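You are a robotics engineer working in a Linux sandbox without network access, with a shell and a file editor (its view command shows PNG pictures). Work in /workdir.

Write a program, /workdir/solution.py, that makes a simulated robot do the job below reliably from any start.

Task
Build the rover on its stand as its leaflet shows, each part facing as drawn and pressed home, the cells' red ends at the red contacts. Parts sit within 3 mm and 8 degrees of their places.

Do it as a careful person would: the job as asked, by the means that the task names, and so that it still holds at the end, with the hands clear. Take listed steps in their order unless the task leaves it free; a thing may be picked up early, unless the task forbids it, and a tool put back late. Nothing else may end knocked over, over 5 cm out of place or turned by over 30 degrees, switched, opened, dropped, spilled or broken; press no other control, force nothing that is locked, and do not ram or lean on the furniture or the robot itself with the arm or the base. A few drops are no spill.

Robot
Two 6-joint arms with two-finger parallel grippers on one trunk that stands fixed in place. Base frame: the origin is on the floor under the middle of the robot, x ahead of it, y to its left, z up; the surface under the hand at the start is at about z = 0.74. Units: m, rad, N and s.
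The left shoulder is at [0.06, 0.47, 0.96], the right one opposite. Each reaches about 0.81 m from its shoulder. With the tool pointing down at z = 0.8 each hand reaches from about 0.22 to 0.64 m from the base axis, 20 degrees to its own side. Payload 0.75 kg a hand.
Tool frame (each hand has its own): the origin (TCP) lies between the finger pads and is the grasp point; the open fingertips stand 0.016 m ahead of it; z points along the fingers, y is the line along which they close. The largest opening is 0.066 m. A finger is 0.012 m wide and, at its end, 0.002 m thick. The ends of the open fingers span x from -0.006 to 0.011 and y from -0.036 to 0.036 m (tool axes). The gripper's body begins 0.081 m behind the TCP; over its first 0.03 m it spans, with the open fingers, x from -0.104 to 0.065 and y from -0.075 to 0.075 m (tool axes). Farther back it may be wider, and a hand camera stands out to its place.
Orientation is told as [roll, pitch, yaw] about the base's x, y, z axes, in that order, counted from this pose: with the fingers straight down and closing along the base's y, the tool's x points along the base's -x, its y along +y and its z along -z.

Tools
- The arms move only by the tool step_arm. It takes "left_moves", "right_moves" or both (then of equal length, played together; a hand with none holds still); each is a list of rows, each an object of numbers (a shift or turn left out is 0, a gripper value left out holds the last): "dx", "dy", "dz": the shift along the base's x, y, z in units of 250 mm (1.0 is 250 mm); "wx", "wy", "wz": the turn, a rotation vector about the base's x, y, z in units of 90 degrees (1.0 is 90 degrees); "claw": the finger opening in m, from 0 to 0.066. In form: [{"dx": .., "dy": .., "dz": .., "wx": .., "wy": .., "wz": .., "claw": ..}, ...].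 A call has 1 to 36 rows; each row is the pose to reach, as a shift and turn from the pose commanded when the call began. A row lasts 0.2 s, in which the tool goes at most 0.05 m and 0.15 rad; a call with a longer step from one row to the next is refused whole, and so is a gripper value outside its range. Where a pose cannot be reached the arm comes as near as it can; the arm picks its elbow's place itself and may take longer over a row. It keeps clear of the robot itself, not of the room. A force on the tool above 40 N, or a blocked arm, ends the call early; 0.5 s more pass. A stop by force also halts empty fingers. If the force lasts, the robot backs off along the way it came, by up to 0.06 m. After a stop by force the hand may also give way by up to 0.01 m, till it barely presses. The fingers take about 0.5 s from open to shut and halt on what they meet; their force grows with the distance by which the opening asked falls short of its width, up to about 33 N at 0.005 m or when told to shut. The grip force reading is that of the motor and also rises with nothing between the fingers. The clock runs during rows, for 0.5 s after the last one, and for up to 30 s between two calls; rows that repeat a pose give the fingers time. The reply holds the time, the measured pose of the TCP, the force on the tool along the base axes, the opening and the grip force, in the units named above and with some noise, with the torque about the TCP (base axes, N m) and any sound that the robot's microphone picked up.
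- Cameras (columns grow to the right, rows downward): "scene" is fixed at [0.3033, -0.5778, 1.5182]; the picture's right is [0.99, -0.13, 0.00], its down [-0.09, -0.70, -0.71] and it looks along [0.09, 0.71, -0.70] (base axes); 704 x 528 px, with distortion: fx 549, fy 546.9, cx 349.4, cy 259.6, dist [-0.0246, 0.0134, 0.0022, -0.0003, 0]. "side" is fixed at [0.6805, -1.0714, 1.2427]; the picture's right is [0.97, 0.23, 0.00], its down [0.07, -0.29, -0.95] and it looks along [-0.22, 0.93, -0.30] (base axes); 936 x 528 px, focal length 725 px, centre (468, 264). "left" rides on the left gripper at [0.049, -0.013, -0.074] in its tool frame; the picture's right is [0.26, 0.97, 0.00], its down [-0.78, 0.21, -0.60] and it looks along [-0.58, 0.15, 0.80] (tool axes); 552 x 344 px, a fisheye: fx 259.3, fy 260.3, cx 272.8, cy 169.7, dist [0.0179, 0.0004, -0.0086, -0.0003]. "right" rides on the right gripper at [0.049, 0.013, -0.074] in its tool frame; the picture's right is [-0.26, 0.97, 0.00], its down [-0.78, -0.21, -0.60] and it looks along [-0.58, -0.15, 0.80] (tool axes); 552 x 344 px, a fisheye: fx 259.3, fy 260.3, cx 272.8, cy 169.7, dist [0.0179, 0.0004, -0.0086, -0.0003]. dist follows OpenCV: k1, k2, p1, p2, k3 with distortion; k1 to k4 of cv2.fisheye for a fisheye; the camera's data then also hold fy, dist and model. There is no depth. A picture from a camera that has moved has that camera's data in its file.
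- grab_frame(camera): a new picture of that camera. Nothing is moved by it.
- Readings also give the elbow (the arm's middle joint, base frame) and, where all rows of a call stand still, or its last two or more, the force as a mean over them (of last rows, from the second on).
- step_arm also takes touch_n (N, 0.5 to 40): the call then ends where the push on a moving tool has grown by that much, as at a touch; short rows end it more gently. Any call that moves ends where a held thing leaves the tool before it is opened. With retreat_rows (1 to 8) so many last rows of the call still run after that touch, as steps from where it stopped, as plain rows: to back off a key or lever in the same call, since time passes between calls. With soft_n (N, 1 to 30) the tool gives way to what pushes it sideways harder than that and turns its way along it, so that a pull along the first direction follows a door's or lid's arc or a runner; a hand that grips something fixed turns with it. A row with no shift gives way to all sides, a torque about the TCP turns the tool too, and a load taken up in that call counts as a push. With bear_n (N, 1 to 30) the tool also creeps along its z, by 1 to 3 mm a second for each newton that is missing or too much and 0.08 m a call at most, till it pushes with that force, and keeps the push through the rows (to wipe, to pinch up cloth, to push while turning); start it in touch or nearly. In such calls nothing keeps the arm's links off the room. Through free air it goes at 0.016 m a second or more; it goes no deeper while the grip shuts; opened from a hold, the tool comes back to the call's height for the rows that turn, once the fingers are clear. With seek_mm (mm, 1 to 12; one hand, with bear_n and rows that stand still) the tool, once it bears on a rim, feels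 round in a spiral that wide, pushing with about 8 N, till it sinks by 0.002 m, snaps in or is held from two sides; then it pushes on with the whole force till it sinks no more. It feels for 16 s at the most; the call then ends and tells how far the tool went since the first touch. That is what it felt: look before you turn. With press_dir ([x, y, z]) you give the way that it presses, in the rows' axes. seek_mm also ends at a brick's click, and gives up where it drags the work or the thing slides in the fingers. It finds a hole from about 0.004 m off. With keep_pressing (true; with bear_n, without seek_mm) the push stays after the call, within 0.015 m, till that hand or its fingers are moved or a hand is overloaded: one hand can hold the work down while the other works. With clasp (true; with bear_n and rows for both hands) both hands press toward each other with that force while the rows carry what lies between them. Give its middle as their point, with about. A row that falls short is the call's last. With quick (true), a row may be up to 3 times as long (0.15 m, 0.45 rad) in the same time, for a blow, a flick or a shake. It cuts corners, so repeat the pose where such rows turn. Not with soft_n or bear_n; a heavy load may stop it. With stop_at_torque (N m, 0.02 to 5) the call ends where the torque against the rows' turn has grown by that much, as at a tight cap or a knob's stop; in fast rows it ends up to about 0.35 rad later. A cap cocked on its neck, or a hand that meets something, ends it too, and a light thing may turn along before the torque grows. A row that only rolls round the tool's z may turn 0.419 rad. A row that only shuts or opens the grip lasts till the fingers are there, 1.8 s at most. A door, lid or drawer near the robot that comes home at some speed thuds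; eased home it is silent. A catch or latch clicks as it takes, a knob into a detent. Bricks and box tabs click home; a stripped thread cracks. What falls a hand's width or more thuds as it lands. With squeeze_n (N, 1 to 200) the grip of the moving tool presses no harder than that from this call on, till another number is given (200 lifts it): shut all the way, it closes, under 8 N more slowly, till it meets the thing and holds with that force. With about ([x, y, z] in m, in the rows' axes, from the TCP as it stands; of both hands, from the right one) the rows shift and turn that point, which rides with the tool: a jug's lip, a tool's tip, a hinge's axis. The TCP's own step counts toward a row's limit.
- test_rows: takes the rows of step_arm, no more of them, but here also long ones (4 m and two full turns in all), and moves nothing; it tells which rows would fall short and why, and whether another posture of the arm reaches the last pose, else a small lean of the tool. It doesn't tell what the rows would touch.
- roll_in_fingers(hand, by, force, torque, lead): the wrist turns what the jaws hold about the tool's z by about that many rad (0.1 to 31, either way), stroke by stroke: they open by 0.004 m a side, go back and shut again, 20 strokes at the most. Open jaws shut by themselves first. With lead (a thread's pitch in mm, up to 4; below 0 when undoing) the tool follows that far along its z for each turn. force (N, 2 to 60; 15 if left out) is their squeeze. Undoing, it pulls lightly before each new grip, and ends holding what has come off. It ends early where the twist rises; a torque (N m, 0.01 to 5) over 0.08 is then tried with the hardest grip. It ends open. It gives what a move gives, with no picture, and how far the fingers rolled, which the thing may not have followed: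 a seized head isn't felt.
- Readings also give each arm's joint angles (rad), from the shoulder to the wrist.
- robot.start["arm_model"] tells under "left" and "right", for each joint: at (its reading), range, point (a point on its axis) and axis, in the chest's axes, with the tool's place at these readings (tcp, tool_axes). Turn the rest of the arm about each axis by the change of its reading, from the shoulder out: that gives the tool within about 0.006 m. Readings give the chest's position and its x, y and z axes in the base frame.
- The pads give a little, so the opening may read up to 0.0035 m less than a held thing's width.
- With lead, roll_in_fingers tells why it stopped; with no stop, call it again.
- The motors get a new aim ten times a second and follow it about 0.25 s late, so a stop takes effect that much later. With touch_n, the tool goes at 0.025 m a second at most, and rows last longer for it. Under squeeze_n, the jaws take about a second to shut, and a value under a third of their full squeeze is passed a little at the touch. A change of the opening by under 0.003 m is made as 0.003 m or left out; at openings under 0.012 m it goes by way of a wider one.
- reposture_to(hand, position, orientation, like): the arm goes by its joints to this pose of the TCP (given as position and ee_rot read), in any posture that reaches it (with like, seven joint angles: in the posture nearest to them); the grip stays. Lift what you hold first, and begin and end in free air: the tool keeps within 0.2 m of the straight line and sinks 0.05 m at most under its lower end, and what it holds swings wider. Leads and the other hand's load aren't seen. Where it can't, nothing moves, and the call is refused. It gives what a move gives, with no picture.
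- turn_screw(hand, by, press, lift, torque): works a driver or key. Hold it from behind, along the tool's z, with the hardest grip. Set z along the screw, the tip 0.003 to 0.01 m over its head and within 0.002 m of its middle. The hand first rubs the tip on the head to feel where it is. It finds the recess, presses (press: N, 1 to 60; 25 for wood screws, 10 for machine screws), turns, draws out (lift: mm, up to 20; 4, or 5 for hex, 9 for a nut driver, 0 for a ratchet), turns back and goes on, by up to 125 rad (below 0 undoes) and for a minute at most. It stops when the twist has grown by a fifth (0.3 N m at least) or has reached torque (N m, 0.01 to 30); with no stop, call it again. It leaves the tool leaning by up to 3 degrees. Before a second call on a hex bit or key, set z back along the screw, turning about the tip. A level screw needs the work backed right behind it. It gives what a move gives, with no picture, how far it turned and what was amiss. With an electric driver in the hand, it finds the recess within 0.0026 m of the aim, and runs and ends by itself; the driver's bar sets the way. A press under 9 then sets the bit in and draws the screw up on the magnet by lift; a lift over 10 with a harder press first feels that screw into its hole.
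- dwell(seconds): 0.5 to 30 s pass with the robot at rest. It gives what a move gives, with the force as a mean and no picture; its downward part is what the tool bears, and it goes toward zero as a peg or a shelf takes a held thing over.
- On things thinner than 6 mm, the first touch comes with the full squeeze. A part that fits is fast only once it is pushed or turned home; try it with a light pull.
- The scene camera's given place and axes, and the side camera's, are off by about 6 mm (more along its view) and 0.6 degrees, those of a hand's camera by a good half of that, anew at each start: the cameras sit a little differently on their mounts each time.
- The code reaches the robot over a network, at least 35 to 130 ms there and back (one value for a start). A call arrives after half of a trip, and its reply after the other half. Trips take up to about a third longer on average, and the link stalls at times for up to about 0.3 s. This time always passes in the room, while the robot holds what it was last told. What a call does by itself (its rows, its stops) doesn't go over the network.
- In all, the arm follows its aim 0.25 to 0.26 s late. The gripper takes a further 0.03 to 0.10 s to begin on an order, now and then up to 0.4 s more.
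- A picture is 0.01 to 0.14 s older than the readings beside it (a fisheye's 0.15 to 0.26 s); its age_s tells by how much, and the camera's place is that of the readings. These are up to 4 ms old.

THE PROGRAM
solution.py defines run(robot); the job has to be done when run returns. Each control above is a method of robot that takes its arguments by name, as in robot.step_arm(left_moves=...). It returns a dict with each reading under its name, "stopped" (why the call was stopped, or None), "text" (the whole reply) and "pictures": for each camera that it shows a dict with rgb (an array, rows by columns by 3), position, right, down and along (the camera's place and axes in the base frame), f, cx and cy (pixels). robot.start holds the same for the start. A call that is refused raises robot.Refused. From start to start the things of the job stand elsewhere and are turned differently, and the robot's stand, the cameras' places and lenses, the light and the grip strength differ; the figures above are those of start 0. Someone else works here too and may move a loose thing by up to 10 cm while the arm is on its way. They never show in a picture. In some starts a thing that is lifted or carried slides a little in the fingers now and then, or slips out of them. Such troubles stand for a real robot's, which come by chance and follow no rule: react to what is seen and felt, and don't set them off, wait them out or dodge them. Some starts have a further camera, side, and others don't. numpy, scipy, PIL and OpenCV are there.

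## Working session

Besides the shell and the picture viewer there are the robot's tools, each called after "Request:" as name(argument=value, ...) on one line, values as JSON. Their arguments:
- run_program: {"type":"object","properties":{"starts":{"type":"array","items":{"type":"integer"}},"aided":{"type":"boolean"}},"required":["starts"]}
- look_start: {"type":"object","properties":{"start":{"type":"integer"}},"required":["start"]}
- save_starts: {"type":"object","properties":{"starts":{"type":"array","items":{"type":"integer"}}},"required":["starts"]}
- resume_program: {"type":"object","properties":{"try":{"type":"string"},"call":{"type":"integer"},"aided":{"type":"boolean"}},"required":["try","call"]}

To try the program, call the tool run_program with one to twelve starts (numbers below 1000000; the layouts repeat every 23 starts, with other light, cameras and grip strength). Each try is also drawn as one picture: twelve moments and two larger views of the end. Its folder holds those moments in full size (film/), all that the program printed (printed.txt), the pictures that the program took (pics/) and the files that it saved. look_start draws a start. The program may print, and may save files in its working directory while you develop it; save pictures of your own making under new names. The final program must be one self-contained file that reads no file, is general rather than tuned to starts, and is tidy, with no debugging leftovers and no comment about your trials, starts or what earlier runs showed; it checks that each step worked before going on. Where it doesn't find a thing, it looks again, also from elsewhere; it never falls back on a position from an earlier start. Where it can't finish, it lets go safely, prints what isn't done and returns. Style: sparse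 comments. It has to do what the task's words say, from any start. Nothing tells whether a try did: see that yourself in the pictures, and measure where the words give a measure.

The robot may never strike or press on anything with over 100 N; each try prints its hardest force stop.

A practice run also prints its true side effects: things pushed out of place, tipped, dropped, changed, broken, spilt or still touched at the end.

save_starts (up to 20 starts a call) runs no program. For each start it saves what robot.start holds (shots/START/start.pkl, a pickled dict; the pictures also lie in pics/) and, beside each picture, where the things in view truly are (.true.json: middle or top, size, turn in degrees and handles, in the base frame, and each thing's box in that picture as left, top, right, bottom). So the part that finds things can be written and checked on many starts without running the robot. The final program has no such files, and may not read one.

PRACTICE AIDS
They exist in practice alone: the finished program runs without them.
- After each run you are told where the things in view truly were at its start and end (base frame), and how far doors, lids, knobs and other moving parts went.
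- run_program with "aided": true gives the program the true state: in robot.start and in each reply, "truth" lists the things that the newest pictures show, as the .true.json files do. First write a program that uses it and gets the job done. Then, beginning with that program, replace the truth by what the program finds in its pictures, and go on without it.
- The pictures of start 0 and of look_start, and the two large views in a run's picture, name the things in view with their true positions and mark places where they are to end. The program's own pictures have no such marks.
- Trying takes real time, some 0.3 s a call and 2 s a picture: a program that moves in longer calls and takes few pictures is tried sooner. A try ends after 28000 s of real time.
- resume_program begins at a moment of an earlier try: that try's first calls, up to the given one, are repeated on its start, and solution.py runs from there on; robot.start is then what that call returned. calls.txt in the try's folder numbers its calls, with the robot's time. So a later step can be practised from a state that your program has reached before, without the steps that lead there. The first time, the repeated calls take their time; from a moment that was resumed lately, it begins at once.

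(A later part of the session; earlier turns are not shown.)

```bash
cd /workdir; cat src/j_build.py
```

```text
# ---------------------------------------------------------------- handling parts

class OutOfReach(Trouble):
    """No hand can get its fingers round a part."""


STEPS, SETBACKS, FAR, STICKS = 20, 9, 675, ("mast", "bumper")


class Handler(Finder):
    """Picks parts up, regrasps them and sets them down."""

    @staticmethod
    def held(part):
        return part.holder.tool @ part.grip

    @staticmethod
    def pinch(arm, part, G):
        arm.grip(0, 12 if part.kind.edgewise(G) else 200)

    def close_on(self, arm, part, seen, G, width, skew=(0, 0)):
        """From the standoff: moves the fingers round a part seen at this pose and shuts them; gives the grip."""
        T = skewed(seen @ G, skew)
        if not arm.glide(T @ pose((0, 0, -15)), 0.3) or arm.creep(T, PAD, T[:3, 2], 7) > 2.5 + self.leeway:
            raise Trouble(f"the fingers can't get round the {part.name}")
        error = between(pose(PAD), inv(G) @ inv(seen) @ arm.tool @ pose(PAD)) * (1, 0, 1, 0, 1, 0)
        self.pinch(arm, part, G)
        dbg("closed", part.name, error[[0, 2]], "gap %.1f of %.1f" % (arm.gap, width), arm.reading("grasp_force"))
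        if not max(0.9 * width - 2.5, 0.15) < arm.gap < width + 3.5:
            raise Trouble(f"the {part.name} isn't between the fingers")
        return inv(G @ nudged(pose(PAD), error) @ pose(-PAD))

    def let_go(self, arm, T):
        """Opens the fingers as far as there is room, leaving their part at pose T, and draws the hand back."""
        part, opening = arm.load, arm.gap + np.array([16, 12, 9, 6.0])
        arm.load = part.holder = None
        roomy = clearance(self.obstacles(part), *hand_at(np.array([arm.tool] * 4), opening, arm.side)) > 1
        part.T = T
        arm.grip(opening[roomy.argmax() if roomy.any() else -1])
        self.withdraw(arm)

    def withdraw(self, arm):
        tool = arm.tool
        ways = [STANDOFF * unit(k * EZ - tool[:3, 2]) for k in (0, 0.4, 1, 3)]
        rooms = [self.room(arm, np.array([arm.joints(shifted(tool, way * k)) for k in (0.25, 0.5, 1)])).min()
                 if np.isfinite(arm.strain(shifted(tool, way)[None])[1][0]) else -np.inf for way in ways]
        arm.glide(shifted(tool, ways[np.argmax(np.minimum(rooms, 1) - np.arange(4) * 0.3)]), 0.2)

    def fetch(self, plan, lift=30 * EZ):
        """Picks a part up from where it was just examined."""
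        part = plan.part
        seen, part.T = part.T, shifted(part.T, -self.sunk(part) * EZ)
        for cost, arm, G, width, skew in plan.picks()[:10]:
            self.park(self.other(arm))
            T, opening = skewed(part.T @ G, skew), width + OPEN + 0.3 * np.abs(skew).sum()
            route = self.route(arm, arm.joints(T @ BACK), opening)
            dbg("pick", part.name, arm.name, "cost %.1f" % cost, skew, width, G[:3, 2], apply(G, PAD), "sunk %.1f" % (seen - part.T)[2, 3], "" if route else "NO ROUTE")
            if route:
                break
        else:
            raise OutOfReach(f"the {part.name} can't be reached")
        try:
            if not arm.follow(route, claw=opening):
                raise Trouble("the arm was stopped on its way")
            seen, score = self.match(part, seen, [self.look(arm, part)], (2, 2, 1), (2, 2, 4))
            if score < FAINTEST:
                raise Trouble(f"the {part.name} isn't where it was seen")
            part.grip = self.close_on(arm, part, seen, G, width, skew)
        except Trouble:
            arm.shunned.append(T)
            arm.grip(opening)
            self.withdraw(arm)
            raise
        arm.load, part.holder, part.width, part.likeness = part, arm, width, score
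        arm.glide(shifted(arm.tool, lift), 0.2)
        try:
            self.check_grip(arm)
        except Missing:
            arm.shunned.append(T)
            raise

    def check_grip(self, arm, witness=None):
        """Looks at how the part sits in the fingers, with the other hand's camera too if that is the witness."""
        part = arm.load
        pictures = [self.look(hand, part) for hand in (witness, arm) if hand]
        pictures, tool = [p for p in pictures[:-1] if p.sighted] + pictures[-1:], arm.tool
        alone, T = len(pictures) == 1, tool @ part.grip
        seen, score = self.match(part, T, pictures, (2, 0.5, 1.5) if alone else 2.5, (2, 6, 2) if alone else (3, 6, 3), tool[:3, :3])
        if score < 0.6 * part.likeness or not alone:
            wider = self.match(part, T, pictures, (6, 1.5, 6), (6, 25, 6), tool[:3, :3])
            seen, score = wider if wider[1] > score + 0.1 else (seen, score)
        dbg("grip" if alone else "watch", part.name, "%.2f" % score, "gap %.1f" % arm.gap, ang(between(part.grip @ pose(part.kind.tip), inv(tool) @ seen @ pose(part.kind.tip))), "BLIND" * bool(witness and alone))
        if arm.gap < 0.6 and (part.width > 3 or score < FAINTEST):
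            part.T = T
            arm.load = part.holder = None
            raise Missing(part, "has slipped out")
        if score > 0.1:
            part.grip, part.likeness = inv(tool) @ seen, score if alone else part.likeness

    def carry(self, arm, T):
        """Brings the held part to a pose."""
        self.travel(arm, arm.joints(T @ inv(arm.load.grip)), pace=0.7)
        self.check_grip(arm)

    def hand_over(self, giver, T, G, width):
        part, taker = giver.load, self.other(giver)
        self.carry(giver, T)
        self.travel(taker, taker.joints(self.held(part) @ G @ BACK), width + OPEN)
        seen, score = self.match(part, self.held(part), [self.look(taker, part)], 2, 2)
        try:
            if score < FAINTEST:
                raise Trouble(f"the {taker.name} hand can't make out the {part.name}")
            grip = self.close_on(taker, part, seen, G, width)
            giver.grip(part.width + OPEN)
            if giver.gap < part.width + OPEN / 2:
                self.pinch(giver, part, inv(part.grip))
                raise Trouble("the fingers are in each other's way")
        except Trouble:
            taker.grip(width + OPEN)
            taker.glide(taker.tool @ BACK, 0.3)
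            raise
        giver.load, taker.load = None, part
        part.holder, part.grip, part.width, part.likeness = taker, grip, width, score
        giver.glide(giver.tool @ BACK, 0.2)
        giver.glide(giver.tool @ BACK)
        self.park(giver)
        self.check_grip(taker)

    def set_down(self, arm, T):
        part = arm.load
        self.carry(arm, shifted(T, 30 * EZ))
        arm.glide(shifted(T, 8 * EZ) @ inv(part.grip), 0.3)
        arm.creep(shifted(T, -1.5 * EZ) @ inv(part.grip), apply(part.grip, part.shape.middle), -EZ)
        self.let_go(arm, self.held(part))

    def put_aside(self, arm):
        plan = Plan(self, arm.load)
        self.park(self.other(arm))
        for flat in (True, False):
            costs, Ts = plan.lay_downs(arm, inv(arm.load.grip), arm.load.width, flat)
            if len(costs):
                return self.set_down(arm, Ts[costs.argmin()])
        raise Trouble(f"no place to leave the {arm.load.name}")

    def forward(self, plan, finish):
        """Finishes a plan with the grasp that holds the part, or has it grasped anew where that is the better way."""
        part = plan.part
        arm, G = part.holder, inv(part.grip)
        if arm.gap > part.width + 0.6 + self.leeway:
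            self.put_aside(arm)
            raise Trouble(f"the {part.name} sat askew in the fingers")
        direct = plan.ending(arm, G[None], np.array([part.width]), 1.5)[0]
        ways = [(direct.min(), finish, [plan.goals[direct.argmin()]])]
        if direct.min() > RELAY:
            for _ in range(3):
                ways += [(cost, self.hand_over, rest) for cost, *rest in plan.meetings(arm, G, part.width)[:1]]
                ways += [(cost, self.set_down, rest) for cost, *rest in plan.relays(arm, G, part.width)[:1]]
                if min(way[0] for way in ways) < np.inf:
                    break
                plan.sweep({arm: plan.grasps.costs for arm in self.arms})
        cost, action, arguments = min(ways, key=lambda way: way[0])
        dbg("next", part.name, arm.name, [(getattr(way[1], "__name__", "finish"), round(float(way[0]), 1)) for way in ways])
        if np.isinf(cost):
            return self.put_aside(arm)
        self.park(self.other(arm))
        return action(arm, *arguments)

    def persist(self, name, step, near=(0, 0, 0)):
        """Repeats a step on a loose part until it succeeds, with a little less room to spare after each setback."""
        setbacks, fumbles, shaken, reason = 0, 0, False, f"the {name} isn't in place"
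        for arm in self.arms:
            arm.shunned = []
        for _ in range(STEPS):
            spare, self.leeway = [part for part in self.parts if part.name == name and not part.seat], min(setbacks / 2, 2)
            part = min(spare, key=lambda part: -1 if part.holder else np.inf if part.T is None else length(part.middle - near))
            if part.T is None:
                self.search(spare)
                continue
            try:
                for arm in self.arms:
                    if arm.load and shaken:
                        self.check_grip(arm)
                    if arm.load and (arm.load is not part or fumbles > 1):
                        self.put_aside(arm)
                fumbles, shaken = fumbles if part.holder else 0, False
                if step(part):
                    return
            except Missing as trouble:
                dbg("!!", trouble)
                spot, trouble.part.T, reason = trouble.part.middle, None, trouble
                self.survey(spot)
            except Trouble as trouble:
                dbg("!!", trouble)
                setbacks, fumbles, shaken, reason = setbacks + 1, fumbles + 1, True, trouble
                if part.seat:
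                    return
                if setbacks == SETBACKS:
                    break
        raise Trouble(reason)

    # ------------------------------------------------------------ parts that lie too far away

    def stroke(self, arm, goal):
        """Feels for the mat with the end of the held part and draws it along just above."""
        (start, way), stick = goal, arm.load
        self.carry(arm, shifted(start, 35 * EZ))
        T, feet = start @ inv(stick.grip), apply(start, stick.kind.corners)
        foot = apply(inv(T), feet[feet[:, 2].argmin()])
        height = min(cast(self.bodies(), corner + EZ, -EZ[None])[0][0] - 1 for corner in feet)
        if not arm.glide(shifted(T, 10 * EZ), 0.3):
            raise Trouble("the arm was stopped on its way")
        arm.creep(shifted(T, -(height + 4) * EZ), foot, -EZ)
        arm.ease(foot, -EZ)
        T = shifted(arm.tool, (height + 1.5) * EZ)
        dbg("stroke", stick.name, arm.name, way, "height %.1f" % apply(arm.tool, foot)[2])
        drawn = arm.glide(T, 0.1) and arm.glide(shifted(T, way + STROKE_GAP * unit(way)), 0.12)
        arm.glide(shifted(arm.tool, 35 * EZ - 5 * unit(way)), 0.2)
        return way if drawn else way / 2

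    def raking(self, part):
        """The best plan for pushing a part toward the robot with a long one."""
        plans = [(DETOUR, None)]
        sticks = [other for other in self.parts if other.name in STICKS and other.T is not None and not other.seat and other is not part]
        for stick in [stick for stick in sticks if stick.holder] or sticks:
            with contextlib.suppress(Trouble):
                plan = Raking(self, stick, part)
                plans.append((0 if stick.holder else min((way[0] for way in plan.picks()), default=np.inf), plan))
        dbg("rake", part.name, part.middle, [(plan and plan.part.name, round(float(cost), 1)) for cost, plan in plans])
        plan = min(plans, key=lambda pair: pair[0])[1]
        if not plan:
            raise Trouble(f"the {part.name} can't be reached")
        return plan

    def rake(self, part):
        def stroke(arm, goal):
            part.T = shifted(part.T, self.stroke(arm, goal))
            return True

        def step(stick):
            if stick.holder:
                return self.forward(plan, stroke)
            self.examine(stick)
            self.fetch(plan)

        for _ in range(3):
            plan = self.raking(part)
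            self.persist(plan.part.name, step)
            self.examine(part)
            if self.remoteness(part.middle) < FAR:
                break

    def obtain(self, plan):
        """Picks a part up, or rakes it in where no hand gets to it."""
        try:
            self.fetch(plan)
        except OutOfReach:
            if self.remoteness(plan.part.middle) < FAR and self.leeway < 1.5:
                raise
            self.rake(plan.part)

    def bring_near(self, part):
        if part.holder:
            self.put_aside(part.holder)
        elif self.remoteness(part.middle) > FAR:
            self.examine(part)
            self.obtain(Plan(self, part))
        return not part.holder and self.remoteness(part.middle) <= FAR and not any(arm.load for arm in self.arms)


# ---------------------------------------------------------------- building

# Steps of push and of the rubbing force across it, in newtons.
FEELING = (6, 0), (7, 1.5), (7, 2.5), (7, 2.5), (8, 3.5)
PRESSING = (13, 0), (19, 0), (24, 0), (28, 0), (28, 2), (31, 0), (30, 3)
HOLDING = 9


class Builder(Handler):
    """Sets the parts in and presses them home."""

    def place(self, seat, like, height=0.0):
        return shifted(self.rover @ seat.T @ like, -height * seat.push)

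    def touch(self, arm, spots, costs, way, avoid=None):
        """Sets the fingertips on the best of these spots; gives the point of the tool that touches."""
        Ts, tips, costs = touches(arm, spots, costs, way, self.obstacles(), avoid)
        for T, tip, cost in zip(Ts[:40:4], tips[::4], costs[::4]):
            route = self.route(arm, arm.joints(shifted(T, -30 * way)), 0)
            if route and arm.follow(route, claw=0):
                self.look(arm)
                dbg("touch", arm.name, apply(T, tip), T[:3, 2], "cost %.1f" % cost, "gap %.1f" % arm.gap)
                if arm.glide(shifted(T, -8 * way), 0.3):
                    arm.creep(shifted(T, 5 * way), tip, way, 5)
                    return tip
        raise Trouble(f"the {arm.name} hand finds no way to press")

    @staticmethod
    def lift_off(arm, point, way):
        """Takes the fingertips off again, standing them more upright where they cling."""
        arm.ease(point, way)
        begin = arm.tool @ pose(point)
        for turn in (0, 12, 24):
            T = nudged(begin, np.r_[0, 0, 0, unit(np.cross(begin[:3, 2], way)) * turn * DEG]) @ pose(-point)
            if turn:
                arm.glide(T, 0.2)
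            arm.glide(shifted(T, -9 * way), 0.1)
            dbg("  lift", arm.name, turn, "%.1f" % apart(T, arm.tool)[0], arm.force)
            if apart(T, arm.tool)[0] > 6 or arm.force @ way < 4:
                break
        arm.glide(shifted(arm.tool, -22 * way), 0.2)

    def swept(self, arm, seat):
        """Spheres that fill the room which an arm takes as it works at a seat."""
        tools = [shifted(arm.tool, k * seat.push) for k in (-20, 0, seat.depth + 12)]
        centres, radii = self.bulk(arm, np.array([arm.joints(T) for T in tools]))
        return centres.reshape(-1, 3), np.tile(radii, len(tools))

    @contextlib.contextmanager
    def steadied(self, worker, seat):
        """Holds the chassis down with the other hand where a push could tip it; tells whether a push is safe."""
        arm, tip = self.other(worker), None
        if seat.overhangs:
            spots = apply(self.rover, np.c_[RESTS, np.full(len(RESTS), 200)])
            spots[:, 2] -= [cast(self.bodies(), spot + (0, 2, 0), -EZ[None])[0][0] for spot in spots]
            with contextlib.suppress(Trouble):
                tip = self.touch(arm, spots, (130 / (spots[:, 0] - STAND_END)) ** 2, -EZ, self.swept(worker, seat))
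                for _ in range(2):
                    arm.bear(HOLDING, tip, -EZ)
            dbg("hold" if tip is not None else "no hold")
        yield tip is not None or not seat.overhangs
        if tip is not None:
            self.lift_off(arm, tip, -EZ)

    def watch(self, arm, seat, eyes):
        """Looks at the held part from a second side too, another one than the last of these eyes."""
        part, helper = arm.load, self.other(arm)
        marks = apply(self.held(part), np.vstack([part.skin[:6], [part.kind.tip] * 3]))
        with contextlib.suppress(Trouble):
            self.go_to_view(helper, marks, 160 + part.shape.radius / 3, elevation=35, but=[part],
                            unlike=[(arm.tool @ arm.mount)[:3, 3]] + eyes[-1:], avoid=self.swept(arm, seat))
            eyes.append((helper.tool @ helper.mount)[:3, 3])
            dbg("  eyes", length(eyes[-1] - marks.mean(0)), np.degrees(np.arccos(unit(eyes[-1] - marks.mean(0)) @ unit((arm.tool @ arm.mount)[:3, 3] - marks.mean(0)))))
        self.check_grip(arm, helper)

    def line_up(self, arm, seat, like, eyes):
        """Holds the part just off its socket."""
        part = arm.load
        for again in (False, True, True):
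            if not arm.glide(self.place(seat, like, seat.depth + 10) @ inv(part.grip), 0.2):
                raise Trouble("the arm was stopped on its way")
            grip = part.grip
            if again:
                self.check_grip(arm, self.other(arm))
            else:
                self.watch(arm, seat, eyes)
            if (np.array(part.kind.gap(grip, part.grip)) < (2.5, 2.5 * DEG)).all():
                break
        dbg("  facing %.1f" % part.facing) if part.name == "mast" else 0
        if part.facing < -0.5:
            part.grip, part.facing = part.grip @ ABOUT_FACE, -part.facing
            arm.glide(shifted(arm.tool, -25 * seat.push), 0.2)
            raise Trouble(f"the {part.name} faces the wrong way")
        if not arm.reaches(self.place(seat, like, -2) @ inv(part.grip)):
            arm.shunned.append(arm.tool)
            raise Trouble(f"the {part.name} doesn't reach its seat as it is held")

    def drive(self, arm, seat, goal, firmly):
        """Feels for the socket and, once the part stands in it, presses it in."""
        part, snaps, way = arm.load, self.link.snaps, seat.push
        point, target = apply(part.grip, part.kind.tip), apply(goal, part.kind.tip)

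        def errors():
            error = target - apply(arm.tool, point)
            dbg("  feel", -error, "push %.1f" % arm.push(way), arm.force)
            return error @ way, error - (error @ way) * way

        arm.creep(goal @ inv(part.grip), point, way, seat.depth)
        left, aside = errors()
        for force, rub in FEELING:
            if left < seat.inside or length(aside) > 5 or self.link.snaps > snaps:
                break
            firmly &= arm.bear(force, point, way, rub, unit(aside) * np.clip(1.5 * length(aside) - 0.8, 0, 2.5))
            left, aside = errors()
        if firmly and left < seat.inside + 1.4 and length(aside) < 3.5:
            self.press(arm, point, way, left, snaps)
        arm.ease(point, way)

    def press(self, arm, point, way, travel, snaps):
        """Pushes ever harder until a part has snapped home since that count, or gives way where it shouldn't."""
        begin, self.link.jolted = apply(arm.tool, point), True
        for force, rub in PRESSING:
            moved = apply(arm.tool, point) - begin
            if self.link.snaps > snaps or length(np.cross(moved, way)) > 5 or moved @ way > travel + 3 + 0.2 * arm.push(way):
                break
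            if not arm.bear(force, point, way, rub):
                break
            dbg("  press", apply(arm.tool, point) - begin, "push %.1f" % arm.push(way), arm.force, self.link.snaps - snaps)

    def perched(self, part, seat, T):
        """Whether a part at pose T stands in its socket."""
        goal = self.place(seat, pose())
        error = apply(T, part.kind.tip) - apply(goal, part.kind.tip)
        return (part.kind.gap(T, goal)[1] < 8 * DEG and length(np.cross(error, seat.push)) < 2.2
                and -3 < -error @ seat.push < seat.inside + 0.5)

    def settle(self, part, seat):
        part.seat, part.T = seat, self.place(seat, pose())

    def insert(self, seat, arm, like):
        """Sets the held part in its socket and lets go once it has snapped home or stands there safely."""
        part, snaps, eyes = arm.load, self.link.snaps, []
        part.pressed = 0
        self.carry(arm, self.place(seat, like, seat.depth + 25))
        for attempt in range(3):
            self.line_up(arm, seat, like, eyes)
            dbg("peck", part.name, attempt)
            astray = 0.5 * attempt * unit(np.cross(seat.push, RANDOM.normal(size=3)))
            with self.steadied(arm, seat) as safe:
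                self.drive(arm, seat, shifted(self.place(seat, like), astray), safe)
            if self.link.snaps <= snaps:
                self.watch(arm, seat, eyes)
                dbg("unsnapped", part.name, ang(between(self.place(seat, like) @ pose(part.kind.tip), self.held(part) @ pose(part.kind.tip))))
            if self.link.snaps > snaps or self.perched(part, seat, self.held(part)):
                self.let_go(arm, self.held(part))
                if self.link.snaps > snaps:
                    self.settle(part, seat)
                self.look(arm)
                dbg_after(self, arm, part, seat, like)
                return
            arm.glide(shifted(arm.tool, -(seat.depth + 5) * seat.push), 0.1)
        arm.shunned.append(self.place(seat, like) @ inv(part.grip))
        raise Trouble(f"the {part.name} doesn't go in")

    def press_home(self, part, seat):
        """Presses a part that stands in its socket home with the fingertips."""
        goal, snaps = self.place(seat, pose()), self.link.snaps
        height = (apply(goal, part.kind.tip) - apply(part.T, part.kind.tip)) @ seat.push
        spots, costs = apply(goal, seat.tops) - height * seat.push, np.zeros(len(seat.tops))
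        arm = min(self.arms, key=lambda arm: touches(arm, spots, costs, seat.push, self.obstacles())[2].min(initial=99)
                  + unsteadiness(self.other(arm), seat))
        self.park(self.other(arm))
        tip = self.touch(arm, spots, costs, seat.push)
        arm.shunned.append(arm.tool)
        with self.steadied(arm, seat) as safe:
            if safe:
                self.press(arm, tip, seat.push, max(height, 0) + 1, snaps)
                part.pressed += 1
            arm.ease(tip, seat.push)
        self.lift_off(arm, tip, seat.push)
        if self.link.snaps > snaps:
            self.settle(part, seat)
        self.look(arm)
        dbg("pressed home", part.name, bool(part.seat), "%.1f" % height)

    def advance(self, seat, part):
        """Takes a part one step toward its seat; True once it is home."""
        if part.holder:
            self.forward(Seating(self, part, seat), functools.partial(self.insert, seat))
            return bool(part.seat)
        self.examine(part)
        shift, turn = part.kind.gap(part.T, self.place(seat, pose()))
        dbg("lies", part.name, "%.1f %.1f" % (shift, turn / DEG), part.pressed)
        if not self.perched(part, seat, part.T):
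            self.obtain(Seating(self, part, seat))
        elif part.pressed < 3:
            self.press_home(part, seat)
        elif shift < 2 and turn < 4 * DEG:
            self.settle(part, seat)
        else:
            self.fetch(Seating(self, part, seat), -(seat.depth + 12) * seat.push)
        return bool(part.seat)

    def fill(self, seat):
        if seat is SEATS[0] or seat.name == "bumper":
            # Only the bumper can rake the mast in, so the mast comes near while the bumper is still loose.
            with contextlib.suppress(Trouble):
                self.persist("mast", self.bring_near)
        self.persist(seat.name, functools.partial(self.advance, seat), seat.T[:3, 3])

    def finish(self):
        """Lays down whatever is still held and takes the hands away."""
        for arm in sorted(self.arms, key=lambda arm: bool(arm.load)):
            with contextlib.suppress(Trouble):
                if arm.load:
                    self.put_aside(arm)
            with contextlib.suppress(Trouble):
                self.park(arm)


def run(robot):
    builder = Builder(robot, [Part(seat.name) for seat in SEATS])
    try:
        builder.survey(pictures=builder.set_up())
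        for seat in SEATS:
            builder.fill(seat)
    except Trouble as trouble:
        print(f"Not finished: {trouble}. Not in place:", ", ".join(part.name for part in builder.parts if not part.seat))
    builder.finish()
```

```bash
cd /workdir; cat src/g_parts.py src/i_plan.py | cut -c1-220 | head -300
```

```text
# ---------------------------------------------------------------- parts

class Kind:
    """A kind of part: its shape, telling colours, the side it lies safely on, where to pinch it and its symmetry."""

    def __init__(self, solids, keys, underside, pinches, turns=1, axis=EZ, flips=False, edge=(0, 0, 0)):
        self.shape, self.keys, self.axis, self.round = Shape(solids, 0.7), keys, axis, turns > 4
        self.pinches, self.edge = pinches, edge
        shape = self.shape
        self.symmetries = np.array([pose(shape.middle, rot(axis * 2 * np.pi * k / turns) @ flip) @ pose(-shape.middle)
                                    for flip in [np.eye(3), rot(EZ * np.pi)][:1 + flips] for k in range(turns)])
        self.tip = self.symmetries[:, :3, 3].mean(0)
        self.skin = shape.points[np.argsort(shape.lot)[:70]]
        self.corners = shape.vertices[ConvexHull(shape.vertices).vertices]
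        mass = shape.halves.prod(1)
        self.centre = mass @ shape.centres / mass.sum()
        planes = hull(self.corners)[0]
        heights = -(planes[:, :3] @ self.centre + planes[:, 3])
        self.downs = np.array([n for n, h in zip(planes[:, :3], heights) if (planes[:, :3] @ n * h - heights).max() < 1e-3])
        self.rests = []
        for down in self.downs:
            if all((self.symmetries[:, :3, :3] @ down @ R[2]).min() > -0.98 for R in self.rests):
                self.rests.append(swing(down, -EZ))
        self.lying = self.laid(swing(self.downs[np.argmax(self.downs @ underside)], -EZ), np.zeros(3))

    def grasps(self):
        return Grasps(self)

    def edgewise(self, Gs):
        """Whether grasps hold the part by a thin edge, which a hard squeeze could shoot out of the fingers."""
        return np.abs(Gs[..., :3, 1] @ self.edge) > 0.9

    def lowest(self, Ts):
        return (Ts[..., 2, :3] @ self.corners.T).min(-1) + Ts[..., 2, 3]

    def laid(self, R, spot, floor=0.0):
        """Poses with the given rotations, their middle over a spot and their lowest point on a floor."""
        Ts = poses(spot - R @ self.shape.middle, R)
        Ts[..., 2, 3] += floor - self.lowest(Ts)
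        return Ts

    def unrest(self, Ts):
        """How far poses are from lying flat on the mat, from 0 to 1."""
        tilt = np.arccos(np.clip((-Ts[:, 2, :3] @ self.downs.T).max(1), -1, 1))
        return 1 - np.exp(-(tilt / (10 * DEG)) ** 2 - (self.lowest(Ts) / 5) ** 2)

    def gap(self, A, B):
        """Shift of the middle and turn from pose A to pose B, symmetry aside."""
        traces = np.einsum("ij,kij->k", A[:3, :3].T @ B[:3, :3], self.symmetries[:, :3, :3])
        turn = np.arccos(np.clip((traces.max() - 1) / 2, -1, 1))
        if self.round:
            cosine = (A[:3, :3] @ self.axis) @ (B[:3, :3] @ self.axis)
            turn = np.arccos(min(1, abs(cosine) if len(self.symmetries) > 24 else max(cosine, -1)))
        return np.linalg.norm(apply(A, self.shape.middle) - apply(B, self.shape.middle)), turn

    def distinct(self, Ts, count, shift, turn):
        kept = []
        for T in Ts:
            if len(kept) < count and all((np.array(self.gap(K, T)) > (shift, turn * DEG)).any() for K in kept):
                kept.append(T)
        return np.array(kept)

    def scorer(self, pictures, spot, reach):
        clues = [Clues(picture, spot, self.shape.radius + reach) for picture in pictures]
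        support = supporter(self.shape, clues, 1.0 if self.keys else 2.0)
        return lambda Ts, spread: (support(Ts, spread) - 0.12 * self.unrest(Ts)
                                   - 0.05 * np.maximum(-self.lowest(Ts) - 2 - spread / 2, 0))

    def guesses(self, score, spot, doubt, known=()):
        """Likely poses of a loose part whose middle is about doubt mm from a spot; the best comes first."""
        R = (about(2, np.arange(36) * 10 * DEG)[:, None] @ np.array(self.rests)).reshape(-1, 3, 3)
        R = np.concatenate([np.resize(R, (1300, 3, 3)), Rotation.random(900, random_state=RANDOM).as_matrix()])
        Ts = self.laid(R, spot + RANDOM.normal(size=(len(R), 3)) * doubt * 0.6)
        lift = np.maximum(spot[2] - Ts[:, 2, :3] @ self.shape.middle - Ts[:, 2, 3], 0)
        Ts[:, 2, 3] += lift * (RANDOM.random(len(Ts)) < 0.4)
        size = max(2.5, self.shape.radius / 6)
        Ts = self.distinct(Ts[np.argsort(-score(Ts, max(size, doubt / 2)))[:200]], 14, 2.5 * size, 28)
        Ts = np.concatenate([Ts, np.reshape(known, (-1, 4, 4))])
        turn = min(14, 400 / self.shape.radius)
        Ts = anneal(score, Ts, self.shape.middle, size * np.array([1, 0.8, 0.6, 0.5]), turn * np.array([1, 0.8, 0.6, 0.5]))[0]
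        R = Ts[0, :3, :3] @ np.concatenate([about(axis, np.arange(1, 18) * 20 * DEG) for axis in range(3)])
        turned = self.laid(R, apply(Ts[0], self.shape.middle), max(self.lowest(Ts[0]), 0))
        Ts = np.concatenate([self.distinct(Ts, 5, size, 15), self.distinct(turned[np.argsort(-score(turned, size))], 4, size, 15)])
        scale = np.array([0.5, 0.4, 0.3, 0.2, 0.15])
        return anneal(score, Ts, self.shape.middle, size * scale, turn * scale, 36)


class Grasps:
    """Tool poses in a part's frame that pinch it, with their widths and costs."""

    def __init__(self, kind):
        Ts, widths, costs, family = map(np.concatenate, zip(*itertools.starmap(self.pinching, kind.pinches)))
        centres, radii = hand_at(Ts, widths + 6)
        free = clearance([(kind.shape, pose())], centres, radii, 3) > 0
        self.Ts, self.widths, self.costs = Ts[free], widths[free], costs[free]
        self.family = np.unique(family[free], axis=0, return_inverse=True)[1].ravel()
        self.laying = lying_cost(kind, self.Ts, self.widths)

    @staticmethod
    def pinching(axis, centre, half, cost):
        """Grasps across a block: from all round, at several spots and depths."""
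        closing, half = np.eye(3)["xyz".index(axis)], np.array(half, float)
        u, v = np.eye(3)[closing == 0]
        spots = [np.linspace(-1, 1, n) * (h - 3) if n > 1 else [0] for h in (half @ u, half @ v) for n in [min(int(h / 5.5) * 2 + 1, 5)]]
        angle, flip, a, b, back = np.array(list(itertools.product(range(0, 360, 15), (-1, 1), *spots, (0, 1.2, 2.4, 3.6)))).T
        y, z = np.outer(flip, closing), np.outer(np.cos(angle * DEG), u) + np.outer(np.sin(angle * DEG), v)
        R = np.stack([np.cross(y, z), y, z], -1)
        pads = np.outer(a, u) + np.outer(b, v) - back[:, None] * z
        patch = np.array([(i, 0, k) for i in range(-4, 5, 2) for k in range(-4, 5, 2)]) @ R.transpose(0, 2, 1) + pads[:, None]
        overlap = np.clip((half - np.abs(patch)) / 2 + 0.5, 0, 1)[..., closing == 0].prod(2).mean(1)
        overlap /= overlap.max()
        family = np.c_[angle // 30, flip, (pads + centre + back[:, None] * z) // 14, np.abs(y)]
        found = poses(pads + centre - R @ PAD, R), np.full(len(R), 2 * half @ closing), cost + 0.12 * back + 1.5 * (1 - overlap), family
        return [x[overlap > 0.4] for x in found]

    def best(self, costs, count):
        """Indices of the cheapest grasps that differ from each other."""
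        order = np.argsort(costs)[:np.isfinite(costs).sum()]
        return order[np.sort(np.unique(self.family[order], return_index=True)[1])][:count]


def tightness(room):
    return np.where(room > 0.2, 1.5 * np.exp(-np.abs(room)), np.inf)


def lying_cost(kind, Ts, widths):
    """What it costs to set a part down on the mat, or take it from there, with each grasp."""
    centres, radii = hand_at(Ts, widths + 6)
    up = (kind.lying @ kind.symmetries)[:, 2]
    up = np.unique(up.round(3), axis=0)
    return np.min([tightness((centres @ row[:3] + row[3] - radii).min(1)) + 2 * (1 + Ts[:, :3, 2] @ row[:3]) for row in up], 0)


# A pinch is a closing axis, the middle and half sizes of the block between the fingers, and a cost.
KINDS = {
    "cell": Kind(cell(), ("lime",), -EZ, [("x", (0, 0, 9), (9, 11, 4), 0)], 24, EY),
    "wheel": Kind(wheel(), ("yellow",), EY, [("x", (0, 0, 0), (27.7, 8, 4), 0), ("y", (0, 0, 21), (5.4, 10, 5), 0.5)], 24, EY, True),
    "computer": Kind(computer(), ("green",), -EZ, [
        ("y", (35.5, 0, 9.1), (8.4, 15.2, 7.5), 0.3), ("x", (35.5, 0, 9.1), (8.4, 10, 7.5), 0.6),
        ("y", (-27, 0, 5.6), (4.6, 14.7, 4), 0.5), ("x", (-27, 0, 5.6), (4.6, 10, 4), 0.5),
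        ("y", (6, 0, 3.9), (5, 12.2, 2.3), 1), ("x", (6, 0, 3.9), (12.2, 5, 2.3), 1),
        ("z", (0, 22, 0.8), (25, 5, 0.8), 2.5), ("z", (0, -22, 0.8), (25, 5, 0.8), 2.5)]),
    "bumper": Kind(bumper(), ("red",), EX, [("x", (0, 0, 14), (6, 40, 6), 0), ("z", (0, 33, 14), (6, 13, 6), 0.3),
                                            ("z", (0, -33, 14), (6, 13, 6), 0.3)], 2),
    "motor board": Kind(motor_board(), ("red", "blue"), -EX, [
        ("y", (0, 0, 8.3), (12, 20, 0.8), 0.5), ("y", (-7, 0, 13.5), (4.3, 19.3, 5.2), 0.3),
        ("x", (-7, 0, 14), (4.3, 5, 4.7), 0.5), ("x", (0, 0, 8.3), (12, 14, 0.8), 0.7),
        ("z", (7, 0, 8.7), (4, 5, 1.2), 2), ("y", (0, 0, 3.7), (2.2, 12.5, 3.7), 0.7)]),
    "range sensor": Kind(range_sensor(), ("teal",), -EX, [
        ("y", (0, 0, 21.5), (1.2, 22.5, 10.5), 0), ("x", (-6.2, 13, 21.8), (7.4, 5.4, 5.4), 0.3),
        ("x", (-6.2, -13, 21.8), (7.4, 5.4, 5.4), 0.3), ("y", (0, 0, 5.4), (1.2, 5, 5.4), 1)]),
    "fuse": Kind(fuse(), ("pink",), EX, [("y", (0, 0, 15), (2.5, 9.5, 5), 0), ("y", (0, 0, 10), (2.5, 9.5, 3), 0.3),
                                         ("x", (0, 0, 13.5), (2.5, 5, 6.5), 0.8), ("z", (0, 0, 10), (2.5, 5, 10), 1.5)], 2, edge=EZ),
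    "heat sink": Kind(heat_sink(), ("copper",), -EZ, [("y", (0, 0, 8), (10, 10, 8), 0), ("z", (0, 0, 8), (10, 10, 8), 1)], 4),
    "lamp": Kind(lamp(), ("orange",), -EZ, [("y", (0, 0, 14), (4, 7, 6), 0), ("y", (0, 0, 4), (3, 3.5, 4), 1.5)], 24),
    "scanner": Kind(scanner(), ("white",), -EZ, [("y", (0, 0, 23), (4, 21, 11), 0), ("y", (0, 0, 6), (4, 6, 5.4), 1.5)], 24),
    "mast": Kind(mast(), (), -EX, [("y", (0, 0, 43), (5.4, 6.6, 28), 0), ("x", (0, 0, 43), (8, 5.4, 28), 0),
                                   ("y", (-2, 0, 88), (10.9, 17, 13), 0.1), ("x", (-2, 0, 98), (11, 10, 4), 0.8)]),
}


class Part:
    """T is where it lies, None while that isn't known; grip is its pose in its holder's tool frame."""

    def __init__(self, name):
        self.name, self.kind = name, KINDS[name]
        self.shape, self.skin = self.kind.shape, self.kind.skin
        self.T = self.holder = self.grip = self.width = self.seat = None
        self.dismissed, self.likeness, self.facing, self.pressed = [], 0.0, 0.0, 0

    @property
    def middle(self):
        return apply(self.T, self.shape.middle)


# A push beyond the end of the stand tips the chassis, unless a fingertip holds it down on one of the rests.
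STAND_END, RESTS = -65.7, np.array([(74, 0), (42.6, 7), (42.6, -7)])


class Seat:
    """A part's place on the chassis: how high above it the part meets the rim and is surely in, and where to press it."""

    def __init__(self, name, at, depth, inside, tops, push=-EZ):
        self.name, self.T, self.depth, self.inside, self.tops, self.push = name, pose(at), depth, inside, tops, push
        self.overhangs = at[0] < STAND_END


SEATS = [Seat("cell", (x, 0, 56.5), 16, 10, [(0, 0, 18)]) for x in (24.0, -9.8)]
SEATS += [Seat("fuse", (63.8, -28.8, 56.2), 7, 4.2, [(0, 0, 20)])]
SEATS += [Seat("lamp", (-58.55, y, 55.4), 8, 4.8, [(0, 0, 24)]) for y in (-30.75, 30.75)]
SEATS += [Seat("computer", (7.1, 0, 81.5), 6, 2.8, [(6, 0, 2.4), (-12, 0, 1.6)]),
          Seat("heat sink", (13.1, 0, 83.9), 4, 1.8, [(0, 0, 16)]),
          Seat("motor board", (-19.9, 0, 83.6), 7.5, 4.3, [(1, 0, 9.1), (-4.5, 5, 18.7), (-4.5, -5, 18.7)]),
          Seat("scanner", (86.6, 0, 65.5), 12, 8, [(-2, 0, 36)]),
          Seat("bumper", (-104.25, 0, 55.05), 8, 4.8, [(0, 0, 20)]),
          Seat("range sensor", (-81.4, 0, 58.4), 11, 7, [(0, 0, 32)]),
          Seat("mast", (-55.55, 0, 56.45), 12, 8, [(0, 0, 102)])]
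SEATS += [Seat("wheel", (x, side * 56.7, 40.7), 12, 7, [(0, side * 9, 7)], -side * EY) for side in (-1, 1) for x in (59.0, -44.5)]
RACKED = {"cell": [pose((x, 159.8, 4)) for x in (-75.7, -115.7)], "wheel": [pose((92.2, 171 + 46 * k, 31.7)) for k in range(4)]}


# ---------------------------------------------------------------- planning

HANDOVER, RELAY, DETOUR, SKEW = 6.0, 5.0, 25.0, 0.14
SKEWS = [(0, 0)], [(15, 0), (-15, 0), (0, 12), (0, -12)], [(a, b) for a in (-24, 0, 24) for b in (-18, 0, 18) if a or b]
OPEN, RELEASE, STANDOFF, STROKE_GAP, PLATE = 9.0, 4.0, 35.0, 9.0, 4.5
BACK = pose((0, 0, -STANDOFF))


def hardship(arm, Ts, widths, opening, obstacles, also=(), slack=0.0):
    """How awkward and how tight each tool pose is; inf where it, or it shifted in these ways, can't be taken."""
    shape = Ts.shape[:-2]
    Ts, widths = Ts.reshape(-1, 4, 4), np.broadcast_to(widths, shape).ravel()
    index = np.flatnonzero(Ts[:, 2, 3] - 110 * Ts[:, 2, 2] > 25)
    cost, q = np.full(len(Ts), np.inf), np.zeros((len(Ts), 6))
    q[index], cost[index] = arm.strain(Ts[index])
    for shift in also:
        index = np.flatnonzero(np.isfinite(cost))
        cost[index] += 0.2 * arm.strain(poses(Ts[index, :3, 3] + shift, Ts[index, :3, :3]))[1]
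    for T in arm.shunned:
        cost += 3 * np.exp(-(length(Ts[:, :3, 3] - T[:3, 3]) / 25) ** 2 - 2 * ((Ts[:, :3, :3] - T[:3, :3]) ** 2).sum((1, 2)))
    room = np.full(len(Ts), 5.0)
    for extra in (None, *{opening, 0}):
        index = np.flatnonzero(np.isfinite(cost) & (room > 0))
        for k in np.array_split(index, len(index) // 3000 + 1):
            spheres = arm.limb(q[k]) if extra is None else hand_at(Ts[k], widths[k] + extra, arm.side)
            room[k] = np.minimum(room[k], clearance(obstacles, *spheres, 5) + slack)
    return (cost + tightness(room)).reshape(shape)


def skewed(Ts, skew):
    """Tool poses turned about their pads, by angles about the vertical and about the level line across the jaws."""
    R = about(2, np.full(Ts.shape[:-2], skew[0] * DEG))
    if skew[1]:
        across = unit(np.cross(Ts[..., :3, 1], EZ)).reshape(-1, 3)
        R = R @ Rotation.from_rotvec(across * skew[1] * DEG).as_matrix().reshape(R.shape)
    R = R @ Ts[..., :3, :3]
    return poses(Ts[..., :3, :3] @ PAD + Ts[..., :3, 3] - R @ PAD, R)


def touches(arm, spots, costs, way, obstacles, avoid=None):
    """Tool poses that press the shut fingertips on one of the spots, the points that touch and the costs; best first."""
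    R = np.array([swing(EZ, d) for d in sphere_points(400) if d @ way > 0.4])[:, None] @ about(2, np.arange(12) * np.pi / 6)
    # Both fingers share the push: one alone, lying at a slant, digs in.
    R = np.tile(R[np.abs(R[..., 1] @ way) < 0.36], (len(spots), 1, 1))
    spots, costs = (np.repeat(x, len(R) // len(x), 0) for x in (spots, costs))
    tips = (1.8, 0, 16) + (4.9, 2.1, 0) * np.clip(6 * way @ R, -1, 1)
    Ts = poses(spots - (R @ tips[..., None])[..., 0], R)
    costs = costs + (np.arccos(np.clip(R[..., 2] @ way, -1, 1)) / (45 * DEG)) ** 2
    costs += hardship(arm, poses(Ts[:, :3, 3] - 3 * way, R), 0.0, 0, obstacles, [-30 * way, 25 * way])
    some = np.flatnonzero(np.isfinite(costs))
    if avoid and len(some):
        room = np.minimum(*(sphere_gap(*spheres, *avoid) for spheres in (hand_at(Ts[some], 0.0, arm.side), arm.limb(arm.strain(Ts[some])[0]))))
        costs[some] += 3 * tightness((room - 15) / 25 + 0.2)
    some = np.argsort(costs)[:np.isfinite(costs).sum()]
    return Ts[some], tips[some], costs[some]


def unsteadiness(helper, seat):
    """What it costs that the arm which is to hold the chassis down stands far from the rests."""
    return seat.overhangs * np.clip((length(RESTS - helper.chain.shoulder[:2]).min() - 690) / 5, 0, 7)


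class Plan:
    """What each grasp of a part costs each arm on the way to its goal, regrasps included.

    The goal is one of several poses of the part; in this plain plan, any place on the mat."""

    def __init__(self, bench, part):
        self.bench, self.part, self.kind, self.grasps, self.sweeps = bench, part, part.kind, part.kind.grasps, 0
        self.values = {arm: self.ending(arm, self.grasps.Ts, self.grasps.widths).min(1) for arm in bench.arms}

    def ending(self, arm, Gs, widths, slack=0.0):
        """The cost of bringing the part to each of its goals with each grasp."""
        return np.minimum(lying_cost(self.kind, Gs, widths), RELAY)[:, None]

    def things(self, *but):
        return [body for body in self.bench.obstacles(self.part, *but) if body[0] is not BENCH]

    def worth(self, arm):
        return self.values[arm] + self.grasps.costs

    def takers(self, arm, G, width):
        """Grasps with which the other arm could take the part over: costs, indices and poses in the part's frame."""
        taker, grasps, symmetries = self.bench.other(arm), self.grasps, self.kind.symmetries
        index = grasps.best(self.worth(taker), 600 // len(symmetries))
        index = np.union1d(index, np.argsort(self.worth(taker))[:600 // len(symmetries)])
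        Gs, index = (symmetries @ grasps.Ts[index, None]).reshape(-1, 4, 4), index.repeat(len(symmetries))
        facing = Gs[:, :3, 2] @ G[:3, 2]
        cost = HANDOVER + self.worth(taker)[index] + 1.5 * (1 + facing) ** 2
        keep = np.flatnonzero(np.isfinite(cost) & (facing < 0.3) & ~self.kind.edgewise(Gs))
        keep = keep[np.argsort(cost[keep])[:450]]
        mine, sizes = hand_at(np.array([G, G]), np.array([width - 2, width + RELEASE]), arm.side)
        room = sphere_gap(*hand_at(Gs[keep], grasps.widths[index[keep]] + OPEN / 2, taker.side), mine.reshape(-1, 3), np.tile(sizes, 2) + 2)
        # Jaws that close the same way must not reach in between each other.
        mine, sizes = hand_at(G, np.array(0.0), arm.side)
        nested = (np.abs(Gs[keep, :3, 1] @ G[:3, 1]) > 0.6) & (sphere_gap(*hand_at(Gs[keep], np.array(0.0), taker.side), mine, sizes) < 3)
```

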